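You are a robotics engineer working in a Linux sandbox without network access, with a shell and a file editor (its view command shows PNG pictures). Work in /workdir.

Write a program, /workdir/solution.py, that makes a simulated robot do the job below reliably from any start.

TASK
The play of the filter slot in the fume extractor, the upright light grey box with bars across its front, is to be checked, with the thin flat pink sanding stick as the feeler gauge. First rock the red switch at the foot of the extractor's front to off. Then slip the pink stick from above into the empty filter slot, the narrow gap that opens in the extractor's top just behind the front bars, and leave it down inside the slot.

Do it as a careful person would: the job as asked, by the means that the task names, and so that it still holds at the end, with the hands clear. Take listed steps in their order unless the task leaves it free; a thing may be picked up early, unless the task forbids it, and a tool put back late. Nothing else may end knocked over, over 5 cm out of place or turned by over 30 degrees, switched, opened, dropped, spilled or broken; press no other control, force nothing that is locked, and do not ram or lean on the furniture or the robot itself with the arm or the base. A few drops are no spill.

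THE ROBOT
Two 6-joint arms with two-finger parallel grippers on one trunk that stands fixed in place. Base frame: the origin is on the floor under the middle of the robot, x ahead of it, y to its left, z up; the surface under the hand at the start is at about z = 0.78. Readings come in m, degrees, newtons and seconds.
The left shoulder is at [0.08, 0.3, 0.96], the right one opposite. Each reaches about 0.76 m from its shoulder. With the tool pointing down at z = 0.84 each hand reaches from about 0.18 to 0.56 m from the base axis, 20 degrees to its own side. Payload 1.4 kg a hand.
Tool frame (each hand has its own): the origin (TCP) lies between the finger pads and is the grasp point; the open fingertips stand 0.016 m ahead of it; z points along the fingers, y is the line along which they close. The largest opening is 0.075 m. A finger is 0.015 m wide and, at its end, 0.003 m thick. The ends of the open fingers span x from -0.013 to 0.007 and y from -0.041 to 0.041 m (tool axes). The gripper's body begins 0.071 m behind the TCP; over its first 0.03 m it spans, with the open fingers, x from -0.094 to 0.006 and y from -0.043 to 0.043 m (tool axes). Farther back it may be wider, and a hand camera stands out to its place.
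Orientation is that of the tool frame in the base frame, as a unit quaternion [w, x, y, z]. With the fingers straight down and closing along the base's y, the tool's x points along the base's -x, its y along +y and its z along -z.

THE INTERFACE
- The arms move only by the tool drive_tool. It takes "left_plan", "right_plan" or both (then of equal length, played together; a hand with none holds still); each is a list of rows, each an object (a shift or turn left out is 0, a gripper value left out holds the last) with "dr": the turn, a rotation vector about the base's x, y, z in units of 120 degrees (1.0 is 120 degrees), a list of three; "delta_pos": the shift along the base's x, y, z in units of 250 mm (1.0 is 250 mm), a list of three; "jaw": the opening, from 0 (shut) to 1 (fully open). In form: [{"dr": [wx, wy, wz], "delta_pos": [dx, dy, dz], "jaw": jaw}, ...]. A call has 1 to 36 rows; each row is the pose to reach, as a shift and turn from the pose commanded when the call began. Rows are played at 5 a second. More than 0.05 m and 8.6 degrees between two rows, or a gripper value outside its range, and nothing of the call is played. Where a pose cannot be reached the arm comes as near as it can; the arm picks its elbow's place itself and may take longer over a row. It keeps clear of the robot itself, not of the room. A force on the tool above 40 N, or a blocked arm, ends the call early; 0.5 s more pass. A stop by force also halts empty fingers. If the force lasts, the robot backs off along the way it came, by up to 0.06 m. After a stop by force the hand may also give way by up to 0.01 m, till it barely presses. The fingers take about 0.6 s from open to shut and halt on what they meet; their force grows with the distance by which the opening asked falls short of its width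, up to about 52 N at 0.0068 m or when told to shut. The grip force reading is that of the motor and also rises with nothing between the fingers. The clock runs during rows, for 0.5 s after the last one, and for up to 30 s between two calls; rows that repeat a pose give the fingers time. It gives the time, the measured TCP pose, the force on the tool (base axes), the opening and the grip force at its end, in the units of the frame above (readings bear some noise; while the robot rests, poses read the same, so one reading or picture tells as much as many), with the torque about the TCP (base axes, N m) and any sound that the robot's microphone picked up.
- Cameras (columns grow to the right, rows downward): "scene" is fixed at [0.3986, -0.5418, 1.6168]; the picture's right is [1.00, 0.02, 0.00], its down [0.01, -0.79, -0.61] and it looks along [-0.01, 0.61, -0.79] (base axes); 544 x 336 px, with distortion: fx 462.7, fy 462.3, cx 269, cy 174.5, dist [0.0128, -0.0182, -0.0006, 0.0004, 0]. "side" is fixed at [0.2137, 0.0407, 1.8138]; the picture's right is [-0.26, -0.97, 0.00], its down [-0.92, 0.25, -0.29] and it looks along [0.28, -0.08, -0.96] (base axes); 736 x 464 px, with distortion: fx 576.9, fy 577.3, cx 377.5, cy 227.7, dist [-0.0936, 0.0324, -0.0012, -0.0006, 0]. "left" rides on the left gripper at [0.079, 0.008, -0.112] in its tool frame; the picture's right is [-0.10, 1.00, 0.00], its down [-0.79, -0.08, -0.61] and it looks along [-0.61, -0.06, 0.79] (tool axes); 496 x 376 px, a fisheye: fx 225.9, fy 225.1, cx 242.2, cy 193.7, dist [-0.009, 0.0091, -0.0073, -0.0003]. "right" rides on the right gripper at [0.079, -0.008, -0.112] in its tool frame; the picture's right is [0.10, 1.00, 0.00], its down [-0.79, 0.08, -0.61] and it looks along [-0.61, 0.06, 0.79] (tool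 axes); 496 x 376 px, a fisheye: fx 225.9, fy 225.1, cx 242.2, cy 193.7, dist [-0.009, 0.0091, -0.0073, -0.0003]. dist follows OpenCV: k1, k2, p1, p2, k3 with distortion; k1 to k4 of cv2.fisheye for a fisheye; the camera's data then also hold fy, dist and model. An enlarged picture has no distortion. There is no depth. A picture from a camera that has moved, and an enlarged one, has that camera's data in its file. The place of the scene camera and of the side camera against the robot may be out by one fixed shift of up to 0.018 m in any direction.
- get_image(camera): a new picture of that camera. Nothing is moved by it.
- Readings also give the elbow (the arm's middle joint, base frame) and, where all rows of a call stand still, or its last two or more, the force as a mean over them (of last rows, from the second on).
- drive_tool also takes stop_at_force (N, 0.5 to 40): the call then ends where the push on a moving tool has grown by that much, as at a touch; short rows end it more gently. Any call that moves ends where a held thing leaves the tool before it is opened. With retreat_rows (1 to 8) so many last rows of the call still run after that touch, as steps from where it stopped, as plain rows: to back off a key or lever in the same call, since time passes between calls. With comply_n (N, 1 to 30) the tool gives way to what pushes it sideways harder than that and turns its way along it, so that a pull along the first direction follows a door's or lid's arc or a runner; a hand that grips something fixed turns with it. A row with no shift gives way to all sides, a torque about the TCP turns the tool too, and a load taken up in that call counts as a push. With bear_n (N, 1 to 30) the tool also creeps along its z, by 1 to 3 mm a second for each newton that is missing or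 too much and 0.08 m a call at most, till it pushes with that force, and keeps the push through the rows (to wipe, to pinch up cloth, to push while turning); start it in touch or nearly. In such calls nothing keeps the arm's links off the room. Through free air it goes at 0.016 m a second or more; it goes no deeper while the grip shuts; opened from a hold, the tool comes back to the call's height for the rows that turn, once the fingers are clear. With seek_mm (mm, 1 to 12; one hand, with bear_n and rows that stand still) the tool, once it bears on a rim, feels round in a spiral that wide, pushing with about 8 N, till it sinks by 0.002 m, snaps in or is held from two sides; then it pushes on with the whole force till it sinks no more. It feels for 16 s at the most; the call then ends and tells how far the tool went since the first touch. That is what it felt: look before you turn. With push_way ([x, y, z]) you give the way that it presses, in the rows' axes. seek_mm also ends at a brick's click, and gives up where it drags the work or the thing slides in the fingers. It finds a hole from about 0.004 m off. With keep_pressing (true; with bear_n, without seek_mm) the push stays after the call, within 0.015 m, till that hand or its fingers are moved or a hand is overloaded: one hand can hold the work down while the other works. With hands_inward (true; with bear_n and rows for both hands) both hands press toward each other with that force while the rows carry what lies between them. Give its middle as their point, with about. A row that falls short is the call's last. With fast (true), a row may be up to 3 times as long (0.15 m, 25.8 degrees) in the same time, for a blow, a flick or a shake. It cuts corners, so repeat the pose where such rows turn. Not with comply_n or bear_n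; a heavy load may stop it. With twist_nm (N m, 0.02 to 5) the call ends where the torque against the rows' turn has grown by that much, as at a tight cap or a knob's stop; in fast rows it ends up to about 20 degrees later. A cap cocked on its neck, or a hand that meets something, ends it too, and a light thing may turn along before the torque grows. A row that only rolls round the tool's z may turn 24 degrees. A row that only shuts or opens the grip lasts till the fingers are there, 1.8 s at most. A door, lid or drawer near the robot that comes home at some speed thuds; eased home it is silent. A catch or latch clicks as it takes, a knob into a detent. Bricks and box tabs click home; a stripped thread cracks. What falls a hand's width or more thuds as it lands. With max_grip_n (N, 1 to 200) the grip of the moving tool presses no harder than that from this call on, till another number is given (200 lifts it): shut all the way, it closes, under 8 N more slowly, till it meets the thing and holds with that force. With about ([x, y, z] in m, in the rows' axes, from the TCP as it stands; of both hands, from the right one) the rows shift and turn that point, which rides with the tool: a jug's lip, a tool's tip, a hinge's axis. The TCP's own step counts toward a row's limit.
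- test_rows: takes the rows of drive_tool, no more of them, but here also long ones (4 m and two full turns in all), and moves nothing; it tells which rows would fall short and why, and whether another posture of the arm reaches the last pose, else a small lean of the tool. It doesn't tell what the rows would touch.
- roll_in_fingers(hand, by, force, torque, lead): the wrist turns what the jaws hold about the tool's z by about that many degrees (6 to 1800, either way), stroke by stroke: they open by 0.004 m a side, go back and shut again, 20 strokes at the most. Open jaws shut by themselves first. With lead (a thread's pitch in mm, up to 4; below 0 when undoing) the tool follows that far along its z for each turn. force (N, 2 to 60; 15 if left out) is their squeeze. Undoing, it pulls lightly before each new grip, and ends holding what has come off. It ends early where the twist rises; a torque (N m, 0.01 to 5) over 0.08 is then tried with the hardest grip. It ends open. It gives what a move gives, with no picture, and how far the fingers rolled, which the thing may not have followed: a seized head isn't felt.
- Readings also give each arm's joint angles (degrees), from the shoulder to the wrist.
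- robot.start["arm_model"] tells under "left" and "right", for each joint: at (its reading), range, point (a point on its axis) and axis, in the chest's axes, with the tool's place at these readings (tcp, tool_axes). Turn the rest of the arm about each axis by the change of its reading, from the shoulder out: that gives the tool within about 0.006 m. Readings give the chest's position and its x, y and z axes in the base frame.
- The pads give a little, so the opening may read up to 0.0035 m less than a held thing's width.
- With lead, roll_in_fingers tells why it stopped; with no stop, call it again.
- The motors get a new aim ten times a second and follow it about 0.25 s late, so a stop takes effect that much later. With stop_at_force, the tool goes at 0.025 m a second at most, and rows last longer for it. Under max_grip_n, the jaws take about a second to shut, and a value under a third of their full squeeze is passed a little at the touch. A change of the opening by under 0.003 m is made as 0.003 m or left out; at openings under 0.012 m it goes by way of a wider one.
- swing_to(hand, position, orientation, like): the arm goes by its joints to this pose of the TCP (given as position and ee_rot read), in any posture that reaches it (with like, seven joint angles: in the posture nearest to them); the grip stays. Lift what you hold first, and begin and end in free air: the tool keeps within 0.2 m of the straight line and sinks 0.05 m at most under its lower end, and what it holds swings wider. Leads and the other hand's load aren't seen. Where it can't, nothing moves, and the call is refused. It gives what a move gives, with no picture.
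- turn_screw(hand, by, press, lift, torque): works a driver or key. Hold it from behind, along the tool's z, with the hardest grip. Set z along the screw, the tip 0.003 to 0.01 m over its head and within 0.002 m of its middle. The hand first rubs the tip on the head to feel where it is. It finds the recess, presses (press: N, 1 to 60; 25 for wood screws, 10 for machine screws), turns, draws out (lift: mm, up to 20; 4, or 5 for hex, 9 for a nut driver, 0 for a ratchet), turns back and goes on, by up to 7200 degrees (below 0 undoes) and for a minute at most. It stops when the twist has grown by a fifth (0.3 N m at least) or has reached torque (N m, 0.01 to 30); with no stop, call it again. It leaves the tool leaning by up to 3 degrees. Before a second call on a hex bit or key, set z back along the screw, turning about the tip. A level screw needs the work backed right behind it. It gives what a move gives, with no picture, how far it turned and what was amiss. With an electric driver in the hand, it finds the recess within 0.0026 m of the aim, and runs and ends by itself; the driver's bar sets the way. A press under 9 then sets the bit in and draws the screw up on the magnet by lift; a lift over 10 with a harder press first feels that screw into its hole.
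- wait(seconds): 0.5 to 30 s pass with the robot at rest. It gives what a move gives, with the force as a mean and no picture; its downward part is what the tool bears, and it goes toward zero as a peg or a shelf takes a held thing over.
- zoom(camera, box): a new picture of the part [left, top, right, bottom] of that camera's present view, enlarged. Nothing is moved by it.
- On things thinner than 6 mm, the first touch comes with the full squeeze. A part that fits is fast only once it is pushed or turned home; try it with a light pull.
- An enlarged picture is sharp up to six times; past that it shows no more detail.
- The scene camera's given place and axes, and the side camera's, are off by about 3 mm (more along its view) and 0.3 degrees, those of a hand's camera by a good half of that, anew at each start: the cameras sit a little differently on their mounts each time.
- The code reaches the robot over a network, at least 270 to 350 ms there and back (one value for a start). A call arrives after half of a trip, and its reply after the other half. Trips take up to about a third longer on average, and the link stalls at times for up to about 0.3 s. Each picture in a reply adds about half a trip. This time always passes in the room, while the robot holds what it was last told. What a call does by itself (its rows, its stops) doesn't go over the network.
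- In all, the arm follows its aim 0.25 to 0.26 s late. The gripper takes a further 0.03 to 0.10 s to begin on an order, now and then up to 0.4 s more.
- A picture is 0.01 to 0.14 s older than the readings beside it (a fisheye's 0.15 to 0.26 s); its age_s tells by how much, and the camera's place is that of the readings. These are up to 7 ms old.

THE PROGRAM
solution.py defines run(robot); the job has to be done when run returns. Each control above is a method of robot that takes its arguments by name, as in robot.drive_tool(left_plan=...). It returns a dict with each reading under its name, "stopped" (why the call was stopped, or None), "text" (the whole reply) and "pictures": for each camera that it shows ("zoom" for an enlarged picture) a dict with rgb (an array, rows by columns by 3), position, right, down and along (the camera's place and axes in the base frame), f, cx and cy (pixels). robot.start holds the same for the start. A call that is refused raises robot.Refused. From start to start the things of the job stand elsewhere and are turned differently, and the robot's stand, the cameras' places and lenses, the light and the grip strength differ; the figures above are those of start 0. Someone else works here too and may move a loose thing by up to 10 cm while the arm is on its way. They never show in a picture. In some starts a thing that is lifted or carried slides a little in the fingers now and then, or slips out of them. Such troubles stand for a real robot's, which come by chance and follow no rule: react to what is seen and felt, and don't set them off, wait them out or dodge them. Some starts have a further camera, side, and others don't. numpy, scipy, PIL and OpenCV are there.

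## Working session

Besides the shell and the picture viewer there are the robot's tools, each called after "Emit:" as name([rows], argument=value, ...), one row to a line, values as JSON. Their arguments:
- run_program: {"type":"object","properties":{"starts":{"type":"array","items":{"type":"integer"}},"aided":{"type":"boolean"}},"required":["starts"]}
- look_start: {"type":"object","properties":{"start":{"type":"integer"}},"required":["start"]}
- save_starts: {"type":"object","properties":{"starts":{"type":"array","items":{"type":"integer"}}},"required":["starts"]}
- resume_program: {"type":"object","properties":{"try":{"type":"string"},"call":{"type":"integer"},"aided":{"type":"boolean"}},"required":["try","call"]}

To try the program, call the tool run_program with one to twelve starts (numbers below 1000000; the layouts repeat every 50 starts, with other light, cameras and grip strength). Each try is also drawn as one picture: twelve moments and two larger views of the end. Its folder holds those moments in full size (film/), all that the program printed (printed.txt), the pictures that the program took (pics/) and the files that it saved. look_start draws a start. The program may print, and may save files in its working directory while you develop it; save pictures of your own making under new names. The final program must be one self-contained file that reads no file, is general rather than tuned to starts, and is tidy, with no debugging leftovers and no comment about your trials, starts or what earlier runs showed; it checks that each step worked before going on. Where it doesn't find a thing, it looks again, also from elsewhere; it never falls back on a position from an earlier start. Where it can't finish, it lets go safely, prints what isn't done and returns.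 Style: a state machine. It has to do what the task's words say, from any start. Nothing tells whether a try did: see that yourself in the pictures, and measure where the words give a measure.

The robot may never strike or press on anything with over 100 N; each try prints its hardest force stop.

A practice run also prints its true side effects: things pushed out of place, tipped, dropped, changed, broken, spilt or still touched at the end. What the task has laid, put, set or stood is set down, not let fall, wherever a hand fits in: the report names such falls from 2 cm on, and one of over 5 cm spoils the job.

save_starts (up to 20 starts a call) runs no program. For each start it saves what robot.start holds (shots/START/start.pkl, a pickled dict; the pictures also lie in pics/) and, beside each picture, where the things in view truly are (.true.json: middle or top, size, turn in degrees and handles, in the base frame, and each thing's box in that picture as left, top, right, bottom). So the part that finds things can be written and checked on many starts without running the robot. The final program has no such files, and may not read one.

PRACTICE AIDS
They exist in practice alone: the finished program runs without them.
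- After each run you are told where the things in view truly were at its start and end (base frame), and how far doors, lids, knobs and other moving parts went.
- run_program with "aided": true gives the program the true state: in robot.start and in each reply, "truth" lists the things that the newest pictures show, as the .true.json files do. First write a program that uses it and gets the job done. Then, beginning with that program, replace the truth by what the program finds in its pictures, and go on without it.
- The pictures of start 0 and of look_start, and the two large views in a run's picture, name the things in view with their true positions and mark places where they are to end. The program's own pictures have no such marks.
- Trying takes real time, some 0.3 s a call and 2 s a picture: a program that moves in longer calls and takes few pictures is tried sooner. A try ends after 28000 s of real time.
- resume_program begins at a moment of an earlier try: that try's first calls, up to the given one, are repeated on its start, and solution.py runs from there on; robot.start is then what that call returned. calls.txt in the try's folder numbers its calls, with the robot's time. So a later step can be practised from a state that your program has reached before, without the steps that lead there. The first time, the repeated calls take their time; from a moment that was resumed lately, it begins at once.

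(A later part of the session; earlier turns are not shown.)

```bash
cd /workdir && cat src/c_view.py src/d_fit.py src/e_things.py
```

```text
# --------------------------------------------------------------------------
# Pictures
# --------------------------------------------------------------------------

def magenta(colours):
    """1 for grey and brown, more for pink, less for yellow and blue, in warm light as in cold."""
    red, green, blue = np.moveaxis(np.maximum(colours, 1), -1, 0)
    return red * blue / green ** 2


class View:
    """One picture with its camera. `frame` is the camera's reported pose."""

    def __init__(self, picture):
        self.rgb = np.ascontiguousarray(picture["rgb"], np.uint8)
        self.size = np.array(self.rgb.shape[1::-1])
        self.focal = np.array([picture["f"], picture.get("fy") or picture["f"]], float)
        self.centre = np.array([picture["cx"], picture["cy"]], float)
        self.model = picture.get("model")
        self.dist = picture.get("dist")
        axes = np.stack([picture["right"], picture["down"], picture["along"]], 1)
        self.frame = pose(squared_up(axes), picture["position"])
        self.smooth = cv2.GaussianBlur(self.rgb.astype(np.float32), (0, 0), 0.6)
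        tones = magenta(self.smooth[::4, ::4])
        self.tint = np.median(np.r_[tones[np.abs(tones - 1) < 0.12], 1.0])
        self.clear = np.zeros(self.rgb.shape[:2], np.uint8)
        self.clear[2:-2, 2:-2] = 1
        if self.model == "fisheye":
            lit = cv2.blur(self.smooth.max(2), (3, 3)) > 12
            rows, cols = np.indices(lit.shape)
            radius = np.hypot(cols - self.centre[0], rows - self.centre[1]).astype(int)
            share = np.bincount(radius.ravel(), lit.ravel()) / np.bincount(radius.ravel())
            self.clear[radius > np.flatnonzero(share > 0.5).max() - 4] = 0
        self.maps = None

    def project(self, points):
        """Pixels of points given in the camera's axes."""
        flat, depth = points[..., :2], points[..., 2:]
        if self.model == "fisheye":
            radius = np.linalg.norm(flat, axis=-1, keepdims=True) + 1e-9
            angle = np.minimum(np.arctan2(radius, depth), 1.5)
            gain = np.polyval([*self.dist[::-1], 1.0], angle * angle)
            flat = flat * (angle * gain / radius)
        else:
            flat = flat / np.maximum(depth, 1e-3)
            if self.model == "radial":
                k1, k2, p1, p2, k3 = self.dist
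                x, y = flat[..., 0], flat[..., 1]
                r2 = np.minimum(x * x + y * y, 1.0)
                gain = 1 + r2 * (k1 + r2 * (k2 + r2 * k3))
                flat = np.stack([x * gain + 2 * p1 * x * y + p2 * (r2 + 2 * x * x),
                                 y * gain + 2 * p2 * x * y + p1 * (r2 + 2 * y * y)], -1)
        return self.centre + self.focal * flat

    def rays(self, pixels):
        """Unit rays, in the camera's axes, through pixels."""
        pixels = np.atleast_2d(pixels).astype(float)
        flat = (pixels - self.centre) / self.focal
        for _ in range(6):
            if self.model == "fisheye":
                angle = np.linalg.norm(flat, axis=1, keepdims=True) + 1e-9
                rays = np.hstack([flat * np.sin(angle) / angle, np.cos(angle)])
            else:
                rays = unit(np.hstack([flat, np.ones((len(flat), 1))]))
            flat = flat + (pixels - self.project(rays)) / self.focal
        return rays

    def on_level(self, pixels, height, camera):
        """Where the rays through pixels meet a level, for a camera pose."""
        rays = self.rays(pixels) @ camera[:3, :3].T
        reach = (height - camera[2, 3]) / np.minimum(rays[:, 2], -1e-3)
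        return camera[:3, 3] + rays * reach[:, None]

    def pick(self, image, pixels):
        """The nearest pixels' values, held to the picture's border."""
        spot = np.clip(np.rint(pixels), 0, self.size - 1).astype(int)
        return image[spot[..., 1], spot[..., 0]]

    def colours(self, pixels):
        """Colours between pixels; `pixels` has the shape (m, n, 2)."""
        return cv2.remap(self.smooth, pixels.astype(np.float32), None, cv2.INTER_CUBIC,
                         borderMode=cv2.BORDER_REPLICATE)

    def patch(self, place, xs, ys, zs):
        """The colours on a flat grid in a pose's axes, and which of them are in view."""
        pixels = self.project(carry(place, np.stack(np.meshgrid(xs, ys, zs), -1).squeeze()))
        return self.colours(pixels), self.pick(self.clear, pixels) > 0

    def outline(self, points):
        """The mask of the convex solid on these points (camera's axes)."""
        steps = np.linspace(0, 1, 7)[:, None, None, None]
        dense = (points[None, :, None] * steps + points[None, None] * (1 - steps)).reshape(-1, 3)
        pixels = np.clip(self.project(dense[dense[:, 2] > 0.005]), -3000, 3000)
        mask = np.zeros_like(self.clear)
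        if len(pixels) > 2:
            cv2.fillConvexPoly(mask, cv2.convexHull(np.rint(pixels).astype(np.int32)), 1)
        return mask

    def hide(self, points, margin=4):
        """Leave out what a convex solid (camera's axes) covers."""
        grown = cv2.dilate(self.outline(points), np.ones((2 * margin + 1,) * 2, np.uint8))
        self.clear[grown > 0] = 0

    def edge_distances(self):
        """Per edge direction, each pixel's distance to the nearest such edge."""
        if self.maps is None:
            root = np.sqrt(np.maximum(self.smooth, 0)) * 16
            dx, dy = (cv2.Sobel(root, cv2.CV_32F, a, 1 - a) for a in (1, 0))
            best = np.argmax(dx * dx + dy * dy, 2)[..., None]
            dx, dy = (np.take_along_axis(d, best, 2)[..., 0] for d in (dx, dy))
            edges = cv2.Canny(dx.astype(np.int16), dy.astype(np.int16), 25, 50,
                              L2gradient=True) > 0
            angle = np.arctan2(dy, dx)
            maps = []
            for k in range(EDGE_BINS):
                near = np.abs(np.sin(angle - k * np.pi / EDGE_BINS)) < 0.3
                maps.append(cv2.distanceTransform((~(edges & near)).astype(np.uint8),
                                                  cv2.DIST_L2, 3))
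            self.maps = np.stack(maps)
        return self.maps


# --------------------------------------------------------------------------
# Fitting a known shape to the edges in a picture
# --------------------------------------------------------------------------

EDGE_BINS = 12


class Shape:
    """Rounded boxes (low, high, radius) and dark rods along y (x, z, half length, radius)."""

    def __init__(self, boxes, rods=(), screens=(), spacing=0.008):
        self.solids = [(np.array(low), np.array(high)) for low, high, *_ in [*boxes, *screens]]
        rows = []
        for low, high, radius in boxes:
            for axis, sign_a, sign_b in itertools.product(range(3), (-1, 1), (-1, 1)):
                a, b = [k for k in range(3) if k != axis]
                length = high[axis] - low[axis] - 2 * radius
                count = int(np.ceil(length / spacing))
                for k in range(count):
                    point = np.zeros(3)
                    point[axis] = low[axis] + radius + (k + 0.5) * length / count
                    point[a] = (high if sign_a > 0 else low)[a] - sign_a * radius
                    point[b] = (high if sign_b > 0 else low)[b] - sign_b * radius
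                    rows.append([*point, *np.eye(3)[axis], *sign_a * np.eye(3)[a],
                                 *sign_b * np.eye(3)[b], radius, 0])
        for x, z, half, radius in rods:
            for y, side in itertools.product(np.linspace(-half, half, 12), (-1, 1)):
                rows.append([x, y, z, 0, 1, 0, 0, 0, 0, 0, 0, 0, radius, side])
        rows = np.array(rows)
        self.core, self.along, self.face_a, self.face_b = np.split(rows[:, :12], 4, 1)
        self.radius, self.rod_side = rows[:, 12:13], rows[:, 13]

    def hidden(self, points, eye):
        """Which points a box hides from an eye, all in the shape's axes."""
        way = eye - points
        way[np.abs(way) < 1e-9] = 1e-9
        hit = np.zeros(len(points), bool)
        for low, high in self.solids:
            near, far = (low - points) / way, (high - points) / way
            enter, leave = np.minimum(near, far).max(1), np.maximum(near, far).min(1)
            hit |= (enter < leave) & (leave > 0) & (enter < 1)
        return hit

    def edges(self, eye):
        """All edge points as seen from an eye, their outward ways and their weights."""
        look = eye - self.core
        shown = ((np.sum(look * self.face_a, 1) > self.radius[:, 0]).astype(int)
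                 + (np.sum(look * self.face_b, 1) > self.radius[:, 0]))
        middle = unit(self.face_a + self.face_b)
        across = unit(np.cross(self.along, look))
        rod = self.rod_side != 0
        across *= np.where(rod, self.rod_side, np.sign(np.sum(across * middle, 1)))[:, None]
        points = self.core + self.radius * np.where((shown == 2)[:, None], middle, across)
        probe = points + np.where(rod[:, None], 0, (0.45 * self.radius + 0.0005) * middle)
        weight = np.where(rod, 0.5, np.choose(shown, [0.0, 1.0, 0.3]))
        return points, across, weight * ~self.hidden(probe, eye)


class Outline:
    """The edge points of a shape that a view should show, for a pose in the camera's axes."""

    def __init__(self, shape, view, place):
        points, across, weight = shape.edges(inverse(place)[:3, 3])
        seen = carry(place, points)
        pixels = view.project(seen)
        along = view.project(seen + 0.001 * shape.along @ place[:3, :3].T) - pixels
        outward = view.project(seen + 0.001 * across @ place[:3, :3].T) - pixels
        normals = unit(along[:, ::-1] * [1, -1])
        normals *= np.sign(np.sum(normals * outward, 1))[:, None]
        stretch = np.linalg.norm(along, axis=1) / (np.linalg.norm(outward, axis=1) + 1e-9)
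        weight = weight * np.minimum(1.0, 1.5 * stretch)
        self.keep = (weight > 0) & (view.pick(view.clear, pixels) > 0) & (seen[:, 2] > 0.01)
        self.share = weight[self.keep].sum() / (weight.sum() + 1e-9)
        self.points, self.pixels, self.normals = (a[self.keep] for a in (seen, pixels, normals))
        self.weight, self.dark = weight[self.keep], shape.rod_side[self.keep] != 0

    def match(self, view, reach):
        """Per point: the offset along its normal to the best edge, and that edge's strength."""
        offsets = np.arange(-np.ceil(reach) - 1.5, np.ceil(reach) + 1.6, 0.5)
        line = self.pixels[:, None] + offsets[None, :, None] * self.normals[:, None]
        beside = (self.normals[:, ::-1] * [1, -1])[:, None]
        profile = sum(view.colours(line + k * beside) for k in (-1.5, 0, 1.5)) / 3
        slope = profile[:, 2:] - profile[:, :-2]
        level = np.sqrt(np.maximum(profile.mean((1, 2)), 20) / 100)[:, None]
        strength = np.where(self.dark[:, None], np.maximum(slope.mean(2), 0),
                            np.sqrt(np.mean(slope * slope, 2))) / level
        before, here, after = strength[:, :-2], strength[:, 1:-1], strength[:, 2:]
        peak = (here > before) & (here >= after)
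        spot = offsets[2:-2] + 0.25 * (before - after) / np.minimum(before - 2 * here + after,
                                                                     -1e-6)
        sure = np.clip((here - 1.5) / 6, 0, 1) * peak
        merit = sure * np.sqrt(np.minimum(here, 30)) * np.exp(-2 * (offsets[2:-2] / reach) ** 2)
        best = np.arange(len(merit)), np.argmax(merit, 1)
        return np.clip(spot[best], -reach - 1, reach + 1), sure[best]

    def slopes(self, view, pivot):
        """How the points move along their normals per degree of turn and per mm of shift."""
        ways = [np.cross(np.radians(axis), self.points - pivot) for axis in np.eye(3)]
        ways += [np.broadcast_to(0.001 * axis, self.points.shape) for axis in np.eye(3)]
        moved = view.project(self.points + 0.01 * np.stack(ways)) - self.pixels
        return 100 * np.sum(moved * self.normals, 2).T


def refine(shape, view, place, doubt=(6.0, 15.0), reaches=(6, 4, 3, 2, 1.5, 1.5)):
    """Settle a shape's pose (camera's axes) on the picture's edges; gives pose and quality.

    `doubt` holds the degrees and the mm by which the pose may be off, each as one number or
    as three for the shape's axes.
    """
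    first, quality = place, 0.0
    prior = block_diag(*((first[:3, :3] / np.square(part)) @ first[:3, :3].T for part in doubt))
    for reach in reaches:
        outline = Outline(shape, view, place)
        if len(outline.weight) < 12:
            return place, 0.0
        offset, sure = outline.match(view, reach)
        slopes = outline.slopes(view, place[:3, 3])
        strayed = np.r_[turn_of(place[:3, :3] @ first[:3, :3].T),
                        1000 * (place[:3, 3] - first[:3, 3])]
        step = np.zeros(6)
        for spread in (0.6 * reach, 0.4 * reach, 0.3 * reach):
            weight = outline.weight * sure / (1 + ((offset - slopes @ step) / spread) ** 2) ** 2
            step = np.linalg.solve((slopes.T * weight) @ slopes + prior,
                                   (slopes.T * weight) @ offset - prior @ strayed)
        place = pose(turn(step[:3]) @ place[:3, :3], place[:3, 3] + step[3:] / 1000)
        close = np.exp(-((offset - slopes @ step) / 0.8) ** 2)
        quality = np.sum(outline.weight * sure * close) / outline.weight.sum()
    return place, quality


def scatter(shape, view, place, pivot, doubt, count=1500, rounds=5):
    """Search round a pose for the picture's edges; gives distinct (cost, pose), best first.

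    `doubt` holds the degrees of turn about the pivot, the mm of shift, and the mm of
    further shift along the line of sight to the pivot.
    """
    outline = Outline(shape, view, place)
    if len(outline.weight) < 30:
        return []
    dice = np.random.default_rng(0)
    chosen = dice.choice(len(outline.weight), min(200, len(outline.weight)), replace=False,
                         p=outline.weight / outline.weight.sum())
    points, normals = outline.points[chosen] - pivot, outline.normals[chosen]
    bins = np.rint(np.arctan2(normals[:, 1], normals[:, 0]) * EDGE_BINS / np.pi).astype(int)
    maps, spread = view.edge_distances(), np.repeat(doubt, (3, 3, 1))
    tries = dice.normal(size=(count, 7))
    for k in range(rounds):
        moves = tries * spread
        turns = Rotation.from_rotvec(moves[:, :3], degrees=True).as_matrix()
        shifts = (moves[:, 3:6] + moves[:, 6:] * unit(pivot)) / 1000
        pixels = view.project(points @ turns.transpose(0, 2, 1) + pivot + shifts[:, None])
        spot = np.clip(np.rint(pixels), 0, view.size - 1).astype(int)
        gap = np.minimum(maps[bins % EDGE_BINS, spot[..., 1], spot[..., 0]] / (9 * 0.75 ** k), 1)
        cost = np.where(view.pick(view.clear, pixels) > 0, gap, 0.7).mean(1)
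        order = np.argsort(cost + 0.004 * np.sum(tries ** 2, 1))
        if k < rounds - 1:
            parents = tries[order[:count // 25]]
            tries = np.repeat(parents, 25, 0)
            tries += dice.normal(size=tries.shape) * 0.3 * 0.65 ** k
            tries[::25] = parents
    found = []
    for k in order[:150]:
        if all(np.abs(pixels[k] - pixels[j]).mean() > 1.5 for j in found):
            found.append(k)
    return [(cost[k], shifted(turned(place, turns[k], pivot), shifts[k])) for k in found[:5]]


def track(shape, view, place, doubt=(3.0, 8.0, 0.0)):
    """The best pose near one expected from the arm's readings, and its quality."""
    starts = [place] + [found for _, found in scatter(shape, view, place, np.zeros(3), doubt)]
    return max((refine(shape, view, start) for start in starts), key=lambda fit: fit[1])


# --------------------------------------------------------------------------
# The things of the job
# --------------------------------------------------------------------------

BENCH = 0.78                            # rough height of the bench, for the first looks

# The extractor's axes: origin under its middle, x from its front to its back, z up.
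CASE = np.array([-0.045, -0.1, 0.0]), np.array([0.045, 0.1, 0.205])
EXTRACTOR = Shape(
    boxes=[([-0.045, -0.1, 0.0007], [0.045, 0.1, 0.0412], 0.0024),
           ([-0.045, 0.0884, 0.0412], [0.045, 0.1, 0.1955], 0.0019),
           ([-0.045, -0.1, 0.0412], [0.045, -0.0884, 0.1955], 0.0019),
           ([-0.0171, -0.1, 0.1965], [0.045, 0.1, 0.205], 0.0015)],
    rods=[(x, 0.056 + 0.0312 * k, 0.08, 0.0015) for x in (-0.042, -0.015) for k in range(5)])
SLOT = np.array([-0.040, -0.088, 0.044]), np.array([-0.017, 0.088, 0.205])
SLOT_MIDDLE = (SLOT[0][0] + SLOT[1][0]) / 2
TOP_BAR = np.array([-0.042, 0.0, 0.1825])
ROCKER_PIVOT = np.array([-0.0465, -0.068, 0.0223])
ROCKER = np.array([-0.0072, -0.0074, -0.0122]), np.array([-0.002, 0.0074, 0.0122])
ROCKER_ON = 12.0                        # degrees about y; off is as far the other way

# The stick's axes: origin in its middle, x along it, z up as it lies.
HALF = np.array([0.07, 0.0095, 0.003])
STICK = Shape([(HALF * [-1, -1, 0.8], HALF, 0.0002)], spacing=0.003)    # its upper pink face


def gripper_solids(width):
    """Convex solids (tool axes) that cover what a hand's camera sees of its own gripper."""
    solids = [corners([-0.094, -0.047, -0.1], [0.006, 0.047, -0.062]),
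              corners([-0.075, -0.03, -0.2], [-0.013, 0.03, -0.1])]
    for side in (-1, 1):
        pad = side * width / 2
        solids.append(np.vstack([
            corners([-0.008, pad, 0.016], [0.006, pad + side * 0.003, 0.016]),
            corners([-0.06, pad, -0.065], [0.007, pad + side * 0.028, -0.04])]))
    return solids
```

```bash
cd /workdir && cat src/f_find.py; cat tail.py; cat summ.py; cat dev.py ds.py; ls runs/011 runs/011/* | head -60
```

```text
# --------------------------------------------------------------------------
# Finding things
# --------------------------------------------------------------------------

GOOD_FIT = 0.5


def red_mask(view):
    red, green, blue = np.moveaxis(view.smooth, 2, 0)
    mask = ((red > 1.8 * green) & (red > 1.8 * blue) & (red > 25)).astype(np.uint8)
    return cv2.morphologyEx(mask, cv2.MORPH_CLOSE, np.ones((3, 3), np.uint8))


def extractor_shows(view, place, quality):
    """Whether a fit rests on enough of the extractor's edges to be believed."""
    return quality > GOOD_FIT and Outline(EXTRACTOR, view, place).share > 0.25


def find_extractor(view, camera):
    """The extractor's pose in the camera's axes, tried round each red spot; or None."""
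    face = ROCKER_PIVOT + [ROCKER[0][0] + 0.002, 0, 0]
    _, _, stats, middles = cv2.connectedComponentsWithStats(red_mask(view) & view.clear)
    spots = []
    for area, middle in zip(stats[1:, cv2.CC_STAT_AREA], middles[1:]):
        spot = view.on_level(middle, BENCH + face[2], camera)[0]
        distance = np.linalg.norm(spot - camera[:3, 3])
        misfit = abs(np.log(area * (distance / view.focal[0]) ** 2 / 3e-4))
        if distance < 0.7 and misfit < 1.2:
            spots.append((misfit, distance, *spot))
    best = None, 0.0
    for _, distance, *spot in sorted(spots)[:6]:
        pivot = carry(inverse(camera), spot)
        starts = []
        for yaw in heading(spot - camera[:3, 3]) + np.arange(-72, 73, 12):
            guess = inverse(camera) @ pose(rz(yaw), spot - rz(yaw) @ face)
            starts += scatter(EXTRACTOR, view, guess, pivot, (4.0, 1.5, 70 * distance), 750)[:2]
        for _, start in sorted(starts, key=lambda start: start[0])[:8]:
            place, quality = refine(EXTRACTOR, view, start)
            upright = (camera @ place)[2, 2] > np.cos(np.radians(12))
            if upright and quality > best[1] and extractor_shows(view, place, quality):
                best = place, quality
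    return best[0]


def rocker_angle(view, place):
    """The switch's tilt, from the outline of its red face; None if that isn't seen whole."""
    rounding = 0.001
    core = corners(ROCKER[0] + rounding, ROCKER[1] - rounding)
    pivot = carry(place, ROCKER_PIVOT)
    scale = view.focal[0] / np.linalg.norm(pivot)
    mask = red_mask(view) & view.outline(pivot + corners([-0.018] * 3, [0.018] * 3))
    if mask.sum() < 20:
        return None
    redness = view.smooth[..., 0] - view.smooth[..., 1]
    mask &= redness > 0.3 * np.percentile(redness[mask > 0], 75)
    _, labels, stats, _ = cv2.connectedComponentsWithStats(mask)
    pixels = np.argwhere(labels == 1 + np.argmax(stats[1:, cv2.CC_STAT_AREA]))[:, ::-1]
    ways = np.array([rz(angle)[:2, 0] for angle in range(0, 360, 15)])
    seen = (pixels @ ways.T).max(0) / scale
    free = np.c_[ways, np.ones(len(ways))]
    fits = []
    for angle in range(-20, 21):
        drawn = view.project(carry(place @ pose(ry(angle), ROCKER_PIVOT), core))
        rest = seen - (drawn @ ways.T).max(0) / scale - rounding
        offset = np.linalg.lstsq(free, rest, rcond=None)[0]
        fits.append((np.std(rest - free @ offset), np.abs(offset).max(), angle))
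    misfit, offset, angle = min(fits)
    return angle if misfit < 0.0008 and offset < 0.003 else None


def pinkness(view, colours):
    """From 0 to 1: how far colours of a view have the stick's hue."""
    red, green, blue = np.moveaxis(np.maximum(colours, 1), -1, 0)
    return (ramp(magenta(colours) / view.tint, 1.06, 1.12) * ramp(red / green, 1.9, 1.7)
            * ramp(red / blue, 0.9, 1.0))


def pink_and_glare(view, colours, ground):
    """From 0 to 1: how far colours stand out pink, or white, from a ground with that much red."""
    red, _, blue = np.moveaxis(colours, -1, 0)
    ground = np.clip(ground, 15, 100)
    return (pinkness(view, colours) * ramp(red / ground, 1.2, 1.65),
            ramp(magenta(colours) / view.tint, 0.86, 0.92)
            * ramp(np.minimum(red, blue) / ground, 1.7, 2.1))


def pink_bars(view, bench, cell=0.002):
    """Poses on the bench at which a picture shows a pink bar of the stick's size, best first."""
    xs, ys = np.arange(-0.4, 0.35, cell), np.arange(-0.6, 0.6, cell)
    colours, seen = view.patch(bench, xs, ys, 2 * HALF[2])
    ground = cv2.medianBlur(np.clip(colours[..., 0], 0, 255).astype(np.uint8), 41)
    pink, glare = pink_and_glare(view, colours, ground)
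    likeness = (seen * np.maximum(pink, 0.6 * glare)).astype(np.float32)
    patch = np.stack(np.meshgrid(*[np.arange(-45, 46) * cell] * 2), -1)
    merit, yaws = np.zeros_like(likeness), np.zeros_like(likeness)
    for yaw in range(0, 180, 4):
        along, across = np.moveaxis(np.abs(patch @ rz(yaw)[:2, :2]), -1, 0)
        inner = (along < HALF[0]) & (across < HALF[1] - 0.002)
        outer = (along < HALF[0] + 0.02) & (across < HALF[1] + 0.014)
        outer &= (along > HALF[0] + 0.006) | (across > HALF[1] + 0.005)
        score = cv2.filter2D(likeness, -1, inner / inner.sum() - 1.2 * outer / outer.sum())
        yaws[score > merit] = yaw
        merit = np.maximum(merit, score)
    bars = []
    while len(bars) < 4 and merit.max() > 0.2:
        row, col = np.unravel_index(np.argmax(merit), merit.shape)
        bars.append(bench @ pose(rz(yaws[row, col]), [xs[col], ys[row], HALF[2]]))
        cv2.circle(merit, (int(col), int(row)), int(HALF[0] / cell), 0, -1)
    return bars


def stick_profile(view, place, along):
    """Per point along a pose's line: is it in view, how pink, and how much a narrow glare."""
    colours, seen = view.patch(place, along, (-0.006, 0.0, 0.006), HALF[2])
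    beside, beside_seen = view.patch(place, along, (-0.021, 0.021), HALF[2])
    ground = np.median(beside[beside_seen, 0]) if beside_seen.any() else 0
    pink, glare = np.max(np.array(pink_and_glare(view, colours, ground)) * seen, 1)
    broad = np.max(pink_and_glare(view, beside, ground)[1] * beside_seen, 0)
    return seen.any(0), pink, np.minimum(glare * (1 - broad), 1 - pink)


def stick_run(along, seen, likeness):
    """The stretch of a profile that is like the stick: (misfit in length, middle, scale)."""
    total = np.r_[0, np.cumsum(np.where(seen, likeness - 0.5, -0.001))]
    last = np.argmax(total - np.minimum.accumulate(total))
    first = np.argmin(total[:last + 1])
    if last - first < 60 or first < 6 or last > len(along) - 7:
        return np.inf, 0.0, 1.0
    ends = along[[first, last]]
    shown = [seen[end - 6:end + 6].all() for end in (first, last)]
    if not any(shown):
        return np.inf, 0.0, 1.0
    middle, scale = np.mean((ends + [HALF[0], -HALF[0]])[shown]), 2 * HALF[0] / np.ptp(ends)
    if all(shown):
        return abs(np.log(scale)), middle, scale
    return 0.04 + max(0.0, -np.log(scale)), middle, 1.0


def fit_lying(view, place, least_pink=0.0):
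    """The lying stick near a pose (camera's axes), its ends set where its colour stops; or None."""
    along, doubt = np.arange(-0.13, 0.13, 0.0005), ((0.2, 0.7, 4.0), (10.0, 10.0, 6.0))
    place = max((refine(STICK, view, place @ pose(place=[0, across, 0]), doubt, (8, 6, 4, 3))
                 for across in (0.0, -0.006, 0.006)), key=lambda fit: fit[1])[0]
    for _ in range(2):
        seen, pink, glare = stick_profile(view, place, along)
        misfit, middle, scale = min(stick_run(along, seen, pink + trust * glare)
                                    for trust in (1.0, 0.6, 0.0))
        if misfit > 0.15:
            return None
        place = pose(place[:3, :3], carry(place, [middle, 0, 0]) * scale)
        place, quality = refine(STICK, view, place, doubt, (3, 2, 1.5, 1.5))
    body = seen & (np.abs(along - middle) < HALF[0])
    solid = np.mean((pink + glare)[body]) > 0.8 and np.mean(pink[body]) >= least_pink
    return place if solid and quality > GOOD_FIT else None


def find_stick(view, bench):
    """The stick lying round a pose on the bench, both in the camera's axes; or None."""
    for bar in pink_bars(view, bench):
        place = fit_lying(view, bar, 0.15)
        if place is not None:
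            return place
    return None


def stick_in_slot(view, place):
    """Whether the stick shows behind the extractor's front bars, and not before its foot."""
    def pink_area(x, low, high, cell=0.001):
        colours, seen = view.patch(place, x, np.arange(SLOT[0][1], SLOT[1][1], cell),
                                   np.arange(low, high, cell))
        return np.sum(pinkness(view, colours) * ramp(colours[..., 0], 30, 45) * seen) * cell ** 2

    face = 4 * HALF[0] * HALF[1]
    return (pink_area(SLOT_MIDDLE, SLOT[0][2], SLOT[1][2]) > 0.4 * face
            and pink_area(CASE[0][0], 0.004, SLOT[0][2] - 0.006) < 0.12 * face)


def fit_held(view, place, pivot, swings=(0,)):
    """The held stick's pose (camera's axes), tried swung about its grip; or None."""
    starts = [turned(place, turn(swing * place[:3, 1]), pivot) for swing in swings]
    place, quality = max((refine(STICK, view, start, ((0.5, 5.0, 2.0), 6.0)) for start in starts),
                         key=lambda fit: fit[1])
    return place if quality > GOOD_FIT else None


def levelled(frame):
    return pose(rz(heading(frame[:3, 0])), frame[:3, 3])




# ======== development only ========
import pickle as _pk, time as _time, traceback as _tb
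_plain_run = run
def run(robot):
    np.set_printoptions(precision=1,suppress=True,linewidth=220)
    LOG=open('log.txt','w');data=[];J=[]
    def log(*a): print(*a,file=LOG,flush=True)
    def inE(T):
        E=inverse(J[0].extractor)@T;return E
    def stick_truth(link):
        t=[t for t in link.reading.get('truth',[]) if t['name']=='sanding stick'];e=[t for t in link.reading.get('truth',[]) if t['name']=='fume extractor']
        if e: J[1:]=[pose(rz(e[0]['yaw']+90),[*e[0]['centre'][:2],.78])]
        if not t or len(J)<2: return ''
        t=min(t,key=lambda t:carry(inverse(J[1]),t['centre'])[0])
        c=carry(inverse(J[1]),t['centre'])
        return '' if c[0]>.06 and c[1]<0 else f"TRUE {c*1000} yaw {t['yaw']-3} tilt {t['tilt']} foot {(t['foot_top_z'][0]-.78)*1000:.0f}"
    _call=Link.call
    def call(self,name,**a):
        r=_call(self,name,**a)
        if name=='drive_tool' and J:
            side='left' if 'left_plan' in a else 'right';h=getattr(J[0],side)
            T=h.pose() if J[0].extractor is None else inE(h.pose())
            snd=[l for l in r['text'].split('\n') if l.startswith('heard')]
            ld='' if h.load is None else f"foot {carry(T@h.load,[HALF[0],0,0])*1000} ax {(T@h.load)[:3,0]*57.3}"
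            log(f"  {r['t']:.0f}s {side[0]} n{len(a[side+'_plan'])} tip",carry(T,FINGERTIP)*1000,'F',np.array(r[side+'_force']),'w %.1f g %.0f'%(r[side+'_width']*1000,r[side+'_grip_force']),ld,r['stopped'] or '',*snd)
        return r
    Link.call=call
    _look=Hand.look
    def look(h,box=None):
        V=_look(h,box)
        data.append(dict(tag=state[0],side=h.side,cam=h.camera(),TE=J[0].extractor,mount=h.mount,w=h.reading('width'),load=h.load,stick=J[0].stick,truth=h.link.reading.get('truth'),
            V=dict(rgb=V.rgb,f=V.focal[0],fy=V.focal[1],cx=V.centre[0],cy=V.centre[1],model=V.model,dist=V.dist,right=V.frame[:3,0],down=V.frame[:3,1],along=V.frame[:3,2],position=V.frame[:3,3])))
        log(f'  look {len(data)-1}',h.side[0],box or '',stick_truth(h.link))
        return V
    Hand.look=look
    _cor=Hand.correct
    def correct(h,c): _cor(h,c);log('    fix',h.offset*1000,turn_of(h.twist))
    Hand.correct=correct
    state=['']
    def wrap(name):
        f=getattr(Job,name)
        def g(self,*a,**k):
            if not J: J.append(self)
            if not a and not k and name not in('run','foot'):
                state[0]=name
                ex=''
                if self.stick is not None and name in('choose_grasp','close_in','take'):
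                    E=inE(self.stick);ex=f"stick {E[:3,3]*1000} {heading(E[:3,0]):.0f}"
                    if name=='close_in': ex+=f" grasp {carry(self.grasp,FINGERTIP)[0]*1000:.0f} lean {np.degrees(np.arcsin(self.grasp[0,2])):.0f} {'direct' if self.spot is None else 'shift'}"
                log('==',name,ex)
            try: r=f(self,*a,**k)
            except Setback as e:
                log('!! setback',name,e);raise
            if name=='check': log('    slotted',self.slotted)
            if name=='read_switch': log('    rocker',r)
            if name=='see_load':
                h=a[0];E=inE(h.pose()@h.load);S=inverse(h.load)
                log('    load tip',carry(S,FINGERTIP)*1000,'lean %.1f'%np.degrees(np.arcsin(S[0,2])),'side %.1f'%np.degrees(np.arcsin(S[0,1])),'centre',E[:3,3]*1000,'ax',E[:3,0]*57.3)
            return r
        g.__name__=name;setattr(Job,name,g)
    for n,f in list(vars(Job).items()):
        if callable(f) and not n.startswith('_') and not isinstance(f,staticmethod): wrap(n)
    t0=_time.process_time()
    try: _plain_run(robot)
    except Exception: log(_tb.format_exc());raise
    finally:
        log('cpu',round(_time.process_time()-t0));_pk.dump(data,open('views.pkl','wb'))
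import sys,glob,re
for d in sorted(glob.glob(f'/workdir/runs/{sys.argv[1]}_start*'),key=lambda d:int(d.split('start')[1])):
    L=open(d+'/log.txt').read().split('\n');o=[]
    for l in L:
        if l.startswith('== close_in'): o.append('in['+l.split('grasp')[1].replace(' lean ',',').strip()+']')
        elif l.startswith('==') and l.split()[1] not in('draw_back','choose_grasp','seek_extractor'): o.append(l.split()[1].replace('bring_to_slot','bring').replace('switch_off','sw').replace('seek_stick','seek'))
        elif 'rocker' in l: o.append(l.split()[-1])
        elif l.startswith('!!'):
            m='!'+' '.join(l.split()[3:])
            if o[-1]!=m:o.append(m)
        elif 'Error' in l or l.startswith('cpu'): o.append(l)
        if 'heard' in l: o.append('<'+l.split('heard:')[1].strip()+'>')
    print(d.split('/')[-1],' '.join(o))
import glob,pickle,json,time
exec(''.join(open(f).read() for f in sorted(glob.glob('/workdir/src/[a-w]_*.py'))))
from mont import mont
from lib import loadpic,truth
np.set_printoptions(precision=4,suppress=True,linewidth=170)
def draw(view,items,S=2,mask=True):
    im=cv2.resize(view.rgb[:,:,::-1],None,fx=S,fy=S,interpolation=cv2.INTER_CUBIC)
    if mask:
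        c,_=cv2.findContours(cv2.resize(view.clear,None,fx=S,fy=S,interpolation=cv2.INTER_NEAREST),cv2.RETR_LIST,cv2.CHAIN_APPROX_NONE);cv2.drawContours(im,c,-1,(255,0,255),1)
    for shape,place,col in items:
        o=Outline(shape,view,place)
        for u,n in zip((o.pixels+.5)*S-.5,o.normals):
            t=np.array([n[1],-n[0]])*2.5
            cv2.line(im,tuple(((u-t)*16).astype(int)),tuple(((u+t)*16).astype(int)),col,1,cv2.LINE_AA,4)
    return im
def label(im,s): cv2.putText(im,s,(5,18),0,0.6,(0,255,255),1,cv2.LINE_AA);return im
def gripper0(w):
    P=[corners([-.094,-.047,-.1],[.006,.047,-.062]),corners([-.075,-.03,-.2],[-.013,.03,-.1])]
    for s in(-1,1):
        P.append(np.vstack([corners([-.013,s*w/2,.016],[.007,s*(w/2+.003),.016]),corners([-.06,s*w/2,-.065],[.007,s*(w/2+.028),-.04])]))
    return P
class FakeRobot:
    class Refused(Exception):pass
    def __init__(s,n): s.start=pickle.load(open(f'/workdir/shots/{n}/start.pkl','rb'))
def setup(n):
    link=Link(FakeRobot(n));T=truth(n)
    return Hand(link,'left'),Hand(link,'right'),pose(rz(3),[*T['fume extractor']['centre'][:2],.78]),pose(rz(T['pink']['yaw']),T['pink']['centre'])
def loadview(d):
    V=View(d['V'])
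    for P in gripper_solids(d['w']):V.hide(carry(inverse(d['mount']),P),3)
    return V
from dev import *
def true_stick(d):
    T=d['truth'] or []
    e=[t for t in T if t['name']=='fume extractor'];s=[t for t in T if t['name']=='sanding stick']
    if not e or not s or d['TE'] is None: return None
    E=pose(rz(e[0]['yaw']+90),[*e[0]['centre'][:2],.78])
    t=min(s,key=lambda t:carry(inverse(E),t['centre'])[0]);c=carry(inverse(E),t['centre'])
    if c[0]>.06 and c[1]<0 or t['tilt']>5: return None
    return d['TE']@inverse(E)@pose(rz(t['yaw']),t['centre'])
def lying(pat='*',maxn=14):
    for f in sorted(glob.glob(f'runs/{pat}/views.pkl')):
        D=pickle.load(open(f,'rb'))
        if not isinstance(D,list) or not D or not isinstance(D[0],dict) or 'stick' not in D[0]: continue
        n=0
        for k,d in enumerate(D):
            if d['load'] is None and d['V']['model']=='fisheye' and d['tag'] in('seek_stick','close_in') and d['side']=='left':
                S=true_stick(d)
                if S is not None and n<maxn: n+=1;yield f.split('/')[1],k,d,S
def corrected(d,V):
    pl,q=track(EXTRACTOR,V,inverse(d['cam'])@d['TE'],(3.5,10.,0.))
    return d['TE']@inverse(pl) if extractor_shows(V,pl,q) else d['cam']ls: cannot access 'runs/011': No such file or directory
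ls: cannot access 'runs/011/*': No such file or directory
```

```bash
cd /workdir && ls runs | tail -20; ls runs/011_start8; grep -n "" runs/011_start8/log.txt | sed -n 1,140p | cut -c1-200
```

```text
009_start1
009_start20
010_start1
010_start16
010_start18
010_start3
010_start5
010_start9
011_start0
011_start10
011_start11
011_start12
011_start13
011_start16
011_start2
011_start3
011_start4
011_start6
011_start7
011_start8
calls.txt
film
film.png
log.txt
pics
printed.txt
solution.py
views.pkl
1:== draw_back 
2:  2s l n7 tip [303.8 297.1 933.7] F [ 3.3 -0.3  1.6] w 0.0 g 42  
3:  4s r n7 tip [ 301.4 -300.   933.6] F [ 4.6 -0.1  0.6] w 0.0 g 42  
4:== seek_extractor 
5:  7s r n10 tip [ 318.3 -249.6 1029.5] F [ 1.5 -0.6  1.7] w 0.0 g 42  
6:  look 0 r  TRUE [-80.6 163.4   3. ] yaw 68.0 tilt 0 foot 0
7:    fix [0. 0. 0.] [ 0.4 -3.4 -0. ]
8:== switch_off 
9:  17s r n16 tip [-123.9  -64.7   81.9] F [ 0.4 -1.2  2.4] w 0.0 g 43  
10:  look 1 r  TRUE [-80.6 163.4   3. ] yaw 68.0 tilt 0 foot 0
11:    fix [-0.7 -2.8 -5.4] [ 1.9 -1.4 -0. ]
12:  20s r n4 tip [-102.4  -70.9   33.7] F [-3.1 -1.5  2.1] w 0.0 g 42  
13:  look 2 r  TRUE [-80.6 163.4   3. ] yaw 68.0 tilt 0 foot 0
14:    fix [ 0.2 -3.4 -6.9] [ 2.  -1.7  0.2]
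15:  look 3 r [159, 97, 249, 187] TRUE [-80.6 163.4   3. ] yaw 68.0 tilt 0 foot 0
16:    rocker 11
17:  23s r n3 tip [-77.9 -69.7  15.9] F [-2.9 -1.2  0.9] w 0.0 g 42  
18:  look 4 r  TRUE [-80.6 163.4   3. ] yaw 68.0 tilt 0 foot 0
19:    fix [ 0.9 -4.1 -7.6] [ 1.9 -2.1  0.3]
20:  25s r n2 tip [-73.4 -68.4  13.1] F [-4.5 -2.6  3.3] w 0.0 g 42  
21:  26s r n2 tip [-68.2 -67.7  14.1] F [-5.3 -2.   2.5] w 0.0 g 42  
22:  28s r n2 tip [-65.7 -68.4  13.6] F [-3.5 -1.3  2.7] w 0.0 g 43  
23:  29s r n2 tip [-63.3 -69.   12.1] F [-4.  -1.7  1.4] w 0.0 g 42  
24:  30s r n2 tip [-59.8 -69.2  11.9] F [-2.8 -2.2  1. ] w 0.0 g 42  
25:  32s r n2 tip [-56.5 -69.8  11.1] F [-3.2 -1.5  0.8] w 0.0 g 42  
26:  33s r n2 tip [-56.3 -71.    9.6] F [-5.1 -1.4  0.6] w 0.0 g 42  
27:  34s r n2 tip [-55.  -71.    8.7] F [-4.1 -1.5  1.4] w 0.0 g 42  
28:  35s r n2 tip [-54.9 -71.1   8.6] F [-5.8 -1.4  1.3] w 0.0 g 42  
29:  37s r n2 tip [-53.4 -71.1   7.8] F [-3.8 -1.3  0.4] w 0.0 g 42  
30:  38s r n2 tip [-50.9 -71.4   7.3] F [-4.1 -1.4 -0.1] w 0.0 g 42   heard: click
31:  39s r n3 tip [-75.7 -69.2  22.1] F [ 3.   1.4 -1.9] w 0.0 g 42  
32:  41s r n3 tip [-93.4 -67.3  41.9] F [ 2.2  0.6 -0.9] w 0.0 g 42  
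33:  look 5 r  TRUE [-80.6 163.4   3. ] yaw 68.0 tilt 0 foot 0
34:    fix [ 0.4 -5.1 -4.9] [ 1.6 -0.7  0.2]
35:  look 6 r [175, 93, 265, 183] TRUE [-80.6 163.4   3. ] yaw 68.0 tilt 0 foot 0
36:    rocker -8
37:  47s r n18 tip [-318.6 -253.9  219.8] F [-0.3  2.  -2.2] w 0.0 g 42  
38:== seek_stick 
39:  50s l n8 tip [-265.4  305.3  219.5] F [ 1.3 -0.7 -1.6] w 0.0 g 42  
40:  look 7 l  TRUE [-80.6 163.4   3. ] yaw 68.0 tilt 0 foot 0
41:    fix [-10.7   3.4 -12.3] [ 2.8 -1.2  0.1]
42:== choose_grasp stick [-88.1 166.1   3. ] 68
43:== close_in stick [-88.1 166.1   3. ] -112 grasp -58 lean 15 direct
44:  56s l n18 tip [-65.1 218.6  86.9] F [ 2.9 -0.7  0.4] w 41.4 g 0  
45:  look 8 l  TRUE [-80.6 163.4   3. ] yaw 68.0 tilt 0 foot 0
46:    fix [ 12.8  -7.9 -12.2] [ 1.8  1.7 -2.5]
47:  60s l n4 tip [-63.1 216.3  37.7] F [ 6.  -1.6  0.4] w 41.4 g 0  
48:  61s l n2 tip [-62.1 217.8  40.9] F [ 3.5 -1.4 -1.8] w 41.4 g 0  
49:  62s l n2 tip [-58.4 217.7  49. ] F [ 2.7 -0.8 -0.8] w 41.4 g 0  
50:  look 9 l  TRUE [-80.6 163.4   3. ] yaw 68.0 tilt 0 foot 0
51:  64s l n3 tip [-55.8 216.3  33.6] F [0.3 0.  1.8] w 41.4 g 0  
52:  66s l n2 tip [-63.8 217.1  14.6] F [-6.4  1.8  1.2] w 41.4 g 0  
53:  67s l n2 tip [-59.9 216.1  18.3] F [-5.5  0.9  0.3] w 41.4 g 0  
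54:  look 10 l  TRUE [-80.6 163.4   3. ] yaw 68.0 tilt 0 foot 0
55:== take stick [-83.3 161.8   3. ] -112
56:  69s l n2 tip [-59.3 216.1  17. ] F [1.3 0.8 1.2] w 41.4 g 0  
57:  70s l n2 tip [-63.7 216.2  10.9] F [-9.4  1.9 -0.4] w 41.4 g 0  
58:  71s l n2 tip [-60.5 215.9  15.1] F [ 4.7 -0.5 -0.1] w 41.4 g 0  
59:  73s l n8 tip [-61.8 215.6  13.2] F [-3.6  0.9 -1.2] w 41.4 g 0  stopped in row 4 (left hand): the force on the tool changed by as much as was asked; the commanded pose now lies on the row's line,
60:  74s l n7 tip [-60.4 215.4  13.3] F [ 2.4 -0.4  0.1] w 41.4 g 0  stopped in row 3 (left hand): the force on the tool changed by as much as was asked; the commanded pose now lies on the row's line,
61:  76s l n7 tip [-60.7 215.9  13.7] F [ 2.7 -0.6  0.8] w 41.4 g 0  stopped in row 2 (left hand): the force on the tool changed by as much as was asked; the commanded pose now lies on the row's line,
62:  77s l n7 tip [-61.3 215.9  14.4] F [-2.4  0.6 -0.4] w 41.4 g 0  stopped in row 2 (left hand): the force on the tool changed by as much as was asked; the commanded pose now lies on the row's line,
63:  79s l n7 tip [-59.2 215.1   9.2] F [ 4.4 -1.  -0.4] w 41.4 g 0  stopped in row 6 (left hand): the force on the tool changed by as much as was asked; the commanded pose now lies on the row's line,
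64:  80s l n6 tip [-61.6 216.2   9.5] F [-3.   0.2  0.3] w 41.4 g 0  stopped in row 2 (left hand): the force on the tool changed by as much as was asked; the commanded pose now lies on the row's line,
65:  82s l n4 tip [-60.6 215.8   1.7] F [-2.2  0.1  1.1] w 17.9 g 55  
66:  84s l n6 tip [-64.7 216.2  28.3] F [ 1.1 -0.7 -2.2] w 17.9 g 54 foot [-113.1   97.7   30.9] ax [-21.7 -53.    0.3] 
67:  look 11 l  TRUE [-81.6 163.5  29. ] yaw 67.0 tilt 1 foot 26
68:  look 12 l [181, 0, 277, 210] TRUE [-81.6 163.5  29. ] yaw 67.0 tilt 1 foot 26
69:    load tip [-58.9  -2.4   3.2] lean 15.4 side 0.6 centre [-85.4 161.   24.9] ax [-22.2 -52.8  -0.1]
70:!! setback take the fingers hold the stick badly
71:== recover 
72:== lay_handy 
73:  87s l n4 tip [-66.  255.8  48.6] F [ 5.9 -0.3 -0.6] w 17.9 g 56 foot [-98.5 131.1  44.9] ax [-15.5 -55.2  -0.2] 
74:  88s l n3 tip [-62.8 257.5  31.4] F [ 2.3 -1.   0.8] w 17.9 g 55 foot [-93.6 132.4  27.4] ax [-14.8 -55.4  -0.4] 
75:  90s l n2 tip [-67.3 258.2  20.8] F [-8.3 -0.2  2. ] w 17.9 g 55 foot [-97.8 132.9  17.4] ax [-14.6 -55.4  -0.1] 
76:  91s l n8 tip [-69.3 257.7  15.6] F [ 0.3 -0.8 -0.8] w 17.9 g 55 foot [-100.   132.5   12.5] ax [-14.7 -55.4   0.1] stopped in row 3 (left hand): the force on the tool changed by as much as was as
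77:  92s l n6 tip [-70.2 257.5  15.5] F [-2.5  0.   0.1] w 17.9 g 55 foot [-100.7  132.3   12.3] ax [-14.6 -55.4   0. ] stopped in row 2 (left hand): the force on the tool changed by as much as was as
78:  94s l n6 tip [-67.5 257.4  14.6] F [ 3.  -0.5  0.2] w 17.9 g 55 foot [-98.2 132.3  11.4] ax [-14.7 -55.4   0.1] stopped in row 3 (left hand): the force on the tool changed by as much as was asked
79:  96s l n6 tip [-65.3 256.7   3.5] F [ 0.3 -1.1  2.8] w 17.9 g 55 foot [-95.9 131.5   0.4] ax [-14.7 -55.4   0.1] 
80:  98s l n4 tip [-65.5 256.5   6.1] F [0.  0.2 0.6] w 41.9 g 0  
81:  100s l n5 tip [-72.  257.9  51.3] F [-1.   0.1 -2.2] w 41.9 g 0  
82:== choose_grasp stick [-80. 200.   3.] -105
83:== close_in stick [-80. 200.   3.] -105 grasp -58 lean 15 direct
84:  102s l n5 tip [-61.6 255.8  91.4] F [1.4 0.2 0.4] w 41.9 g 0  
85:  look 13 l  TRUE [-74.7 199.2   3. ] yaw 75.0 tilt 0 foot 0
86:  105s l n4 tip [-59.3 256.1  51.4] F [-0.8  0.4  1.8] w 41.9 g 0  
87:  106s l n2 tip [-62.9 256.3  44.4] F [-1.9  1.3  0.4] w 41.9 g 0  
88:  look 14 l  TRUE [-74.7 199.2   3. ] yaw 75.0 tilt 0 foot 0
89:  108s l n3 tip [-63.1 254.5  20.6] F [-1.9  0.9  1.2] w 41.9 g 0  
90:  look 15 l  TRUE [-74.7 199.2   3. ] yaw 75.0 tilt 0 foot 0
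91:== take stick [-78.6 198.1   3. ] -105
92:  110s l n2 tip [-64.1 254.   14.4] F [-1.4  0.7  1.8] w 41.9 g 0  
93:  112s l n7 tip [-63.  254.8   8.6] F [0.1 0.5 0.2] w 41.9 g 0  stopped in row 4 (left hand): the force on the tool changed by as much as was asked; the commanded pose now lies on the row's line, a
94:  114s l n6 tip [-63.1 254.7   8.6] F [ 0.2 -0.5  0.3] w 41.9 g 0  stopped in row 4 (left hand): the force on the tool changed by as much as was asked; the commanded pose now lies on the row's line
95:  116s l n6 tip [-64.2 254.1   9.1] F [1.1 0.7 0.3] w 41.9 g 0  stopped in row 6 (left hand): the force on the tool changed by as much as was asked; the commanded pose now lies on the row's line, a
96:  118s l n6 tip [-63.3 254.1   9.1] F [-0.4  0.3  0.1] w 41.9 g 0  stopped in row 6 (left hand): the force on the tool changed by as much as was asked; the commanded pose now lies on the row's line
97:  120s l n6 tip [-59.2 253.3   8. ] F [3.2 1.7 5.8] w 42.0 g 1  
98:  122s l n6 tip [-59.5 253.7   6.6] F [ 1.2  3.8 12.4] w 42.0 g 1  
99:!! setback touch_down the hand did not get down to the bench
100:!! setback take the hand did not get down to the bench
101:== recover 
102:  124s l n7 tip [-80.4 254.5  18.4] F [ 4.6 -0.6 -1.4] w 41.9 g 0  
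103:== check 
104:  129s l n21 tip [-308.   468.9  227.3] F [1.3 0.4 1.1] w 0.0 g 42  
105:  132s r n8 tip [-263.5 -140.8  258. ] F [-0.5 -1.5 -3. ] w 0.0 g 42  
106:  look 16 r  TRUE [-75.7 199.2   3. ] yaw 76.0 tilt 0 foot 0
107:    fix [ 0.5  1.1 -1.2] [ 0.7 -3.4  0.2]
108:  look 17 r [199, 59, 317, 189] TRUE [-75.7 199.2   3. ] yaw 76.0 tilt 0 foot 0
109:  136s r n8 tip [-310.9 -250.8  227.6] F [-0.4  1.1  0.5] w 0.0 g 42  
110:  138s l n8 tip [-260.9  351.9  261.8] F [1.2 0.8 1.3] w 0.0 g 43  
111:  look 18 l  TRUE [-75.7 199.2   3. ] yaw 76.0 tilt 0 foot 0
112:    fix [ 22.6   5.4 -16. ] [ 0.8  2.5 -2. ]
113:  look 19 l [100, 95, 191, 203] TRUE [-75.7 199.2   3. ] yaw 76.0 tilt 0 foot 0
114:  142s l n7 tip [-308.2  469.5  222.5] F [ 2.4 -0.9  2.8] w 0.0 g 42  
115:    slotted False
116:== seek_stick 
117:  145s l n10 tip [-268.3  305.   215.3] F [-1.6  2.5 -2.5] w 0.0 g 43  
118:  look 20 l  TRUE [-75.7 199.2   3. ] yaw 76.0 tilt 0 foot 0
119:    fix [21.1  4.6 -5.5] [ 2.6  2.3 -2. ]
120:== choose_grasp stick [-75.7 198.2   3. ] 76
121:== close_in stick [-75.7 198.2   3. ] -104 grasp -58 lean 15 direct
122:  152s l n21 tip [-60.5 252.2  86. ] F [-6.6 -0.5 -0.8] w 41.7 g 0  
123:  look 21 l  TRUE [-75.7 199.2   3. ] yaw 76.0 tilt 0 foot 0
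124:  156s l n4 tip [-54.1 270.1  49.1] F [ 1.3 -0.5  0.6] w 41.7 g 0  
125:  157s l n2 tip [-55.8 271.   46.5] F [ 0.1 -0.1  2.3] w 41.7 g 0  
126:  look 22 l  TRUE [-75.7 199.2   3. ] yaw 76.0 tilt 0 foot 0
127:  159s l n3 tip [-57.8 271.   19.4] F [-1.7 -0.1  1.7] w 41.7 g 0  
128:  look 23 l  TRUE [-75.7 199.2   3. ] yaw 76.0 tilt 0 foot 0
129:== take stick [-70.1 213.9   3. ] -103
130:  161s l n2 tip [-57.4 269.8  13.6] F [-1.5  0.1  0.8] w 41.7 g 0  
131:  162s l n7 tip [-58.6 268.9  10.8] F [ 5.   0.1 -1. ] w 41.7 g 0  stopped in row 2 (left hand): the force on the tool changed by as much as was asked; the commanded pose now lies on the row's lin
132:  164s l n6 tip [-57.5 269.6   9.6] F [3.3 0.4 0.8] w 41.7 g 0  stopped in row 4 (left hand): the force on the tool changed by as much as was asked; the commanded pose now lies on the row's line, 
133:  165s l n6 tip [-60.  269.    9.9] F [-1.2  0.1  0. ] w 41.7 g 0  stopped in row 4 (left hand): the force on the tool changed by as much as was asked; the commanded pose now lies on the row's lin
134:  167s l n6 tip [-58.8 268.9  10. ] F [ 4.5  0.3 -0.2] w 41.7 g 0  stopped in row 2 (left hand): the force on the tool changed by as much as was asked; the commanded pose now lies on the row's lin
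135:  169s l n6 tip [-58.7 268.9   8.2] F [2.8 0.8 6.5] w 41.9 g 0  
136:  171s l n6 tip [-58.4 269.2   6.8] F [ 0.4  3.  11.9] w 41.9 g 1  
137:!! setback touch_down the hand did not get down to the bench
138:!! setback take the hand did not get down to the bench
139:== recover 
140:  173s l n7 tip [-71.  272.5  19. ] F [ 5.1 -0.8 -0.4] w 41.7 g 0  
```

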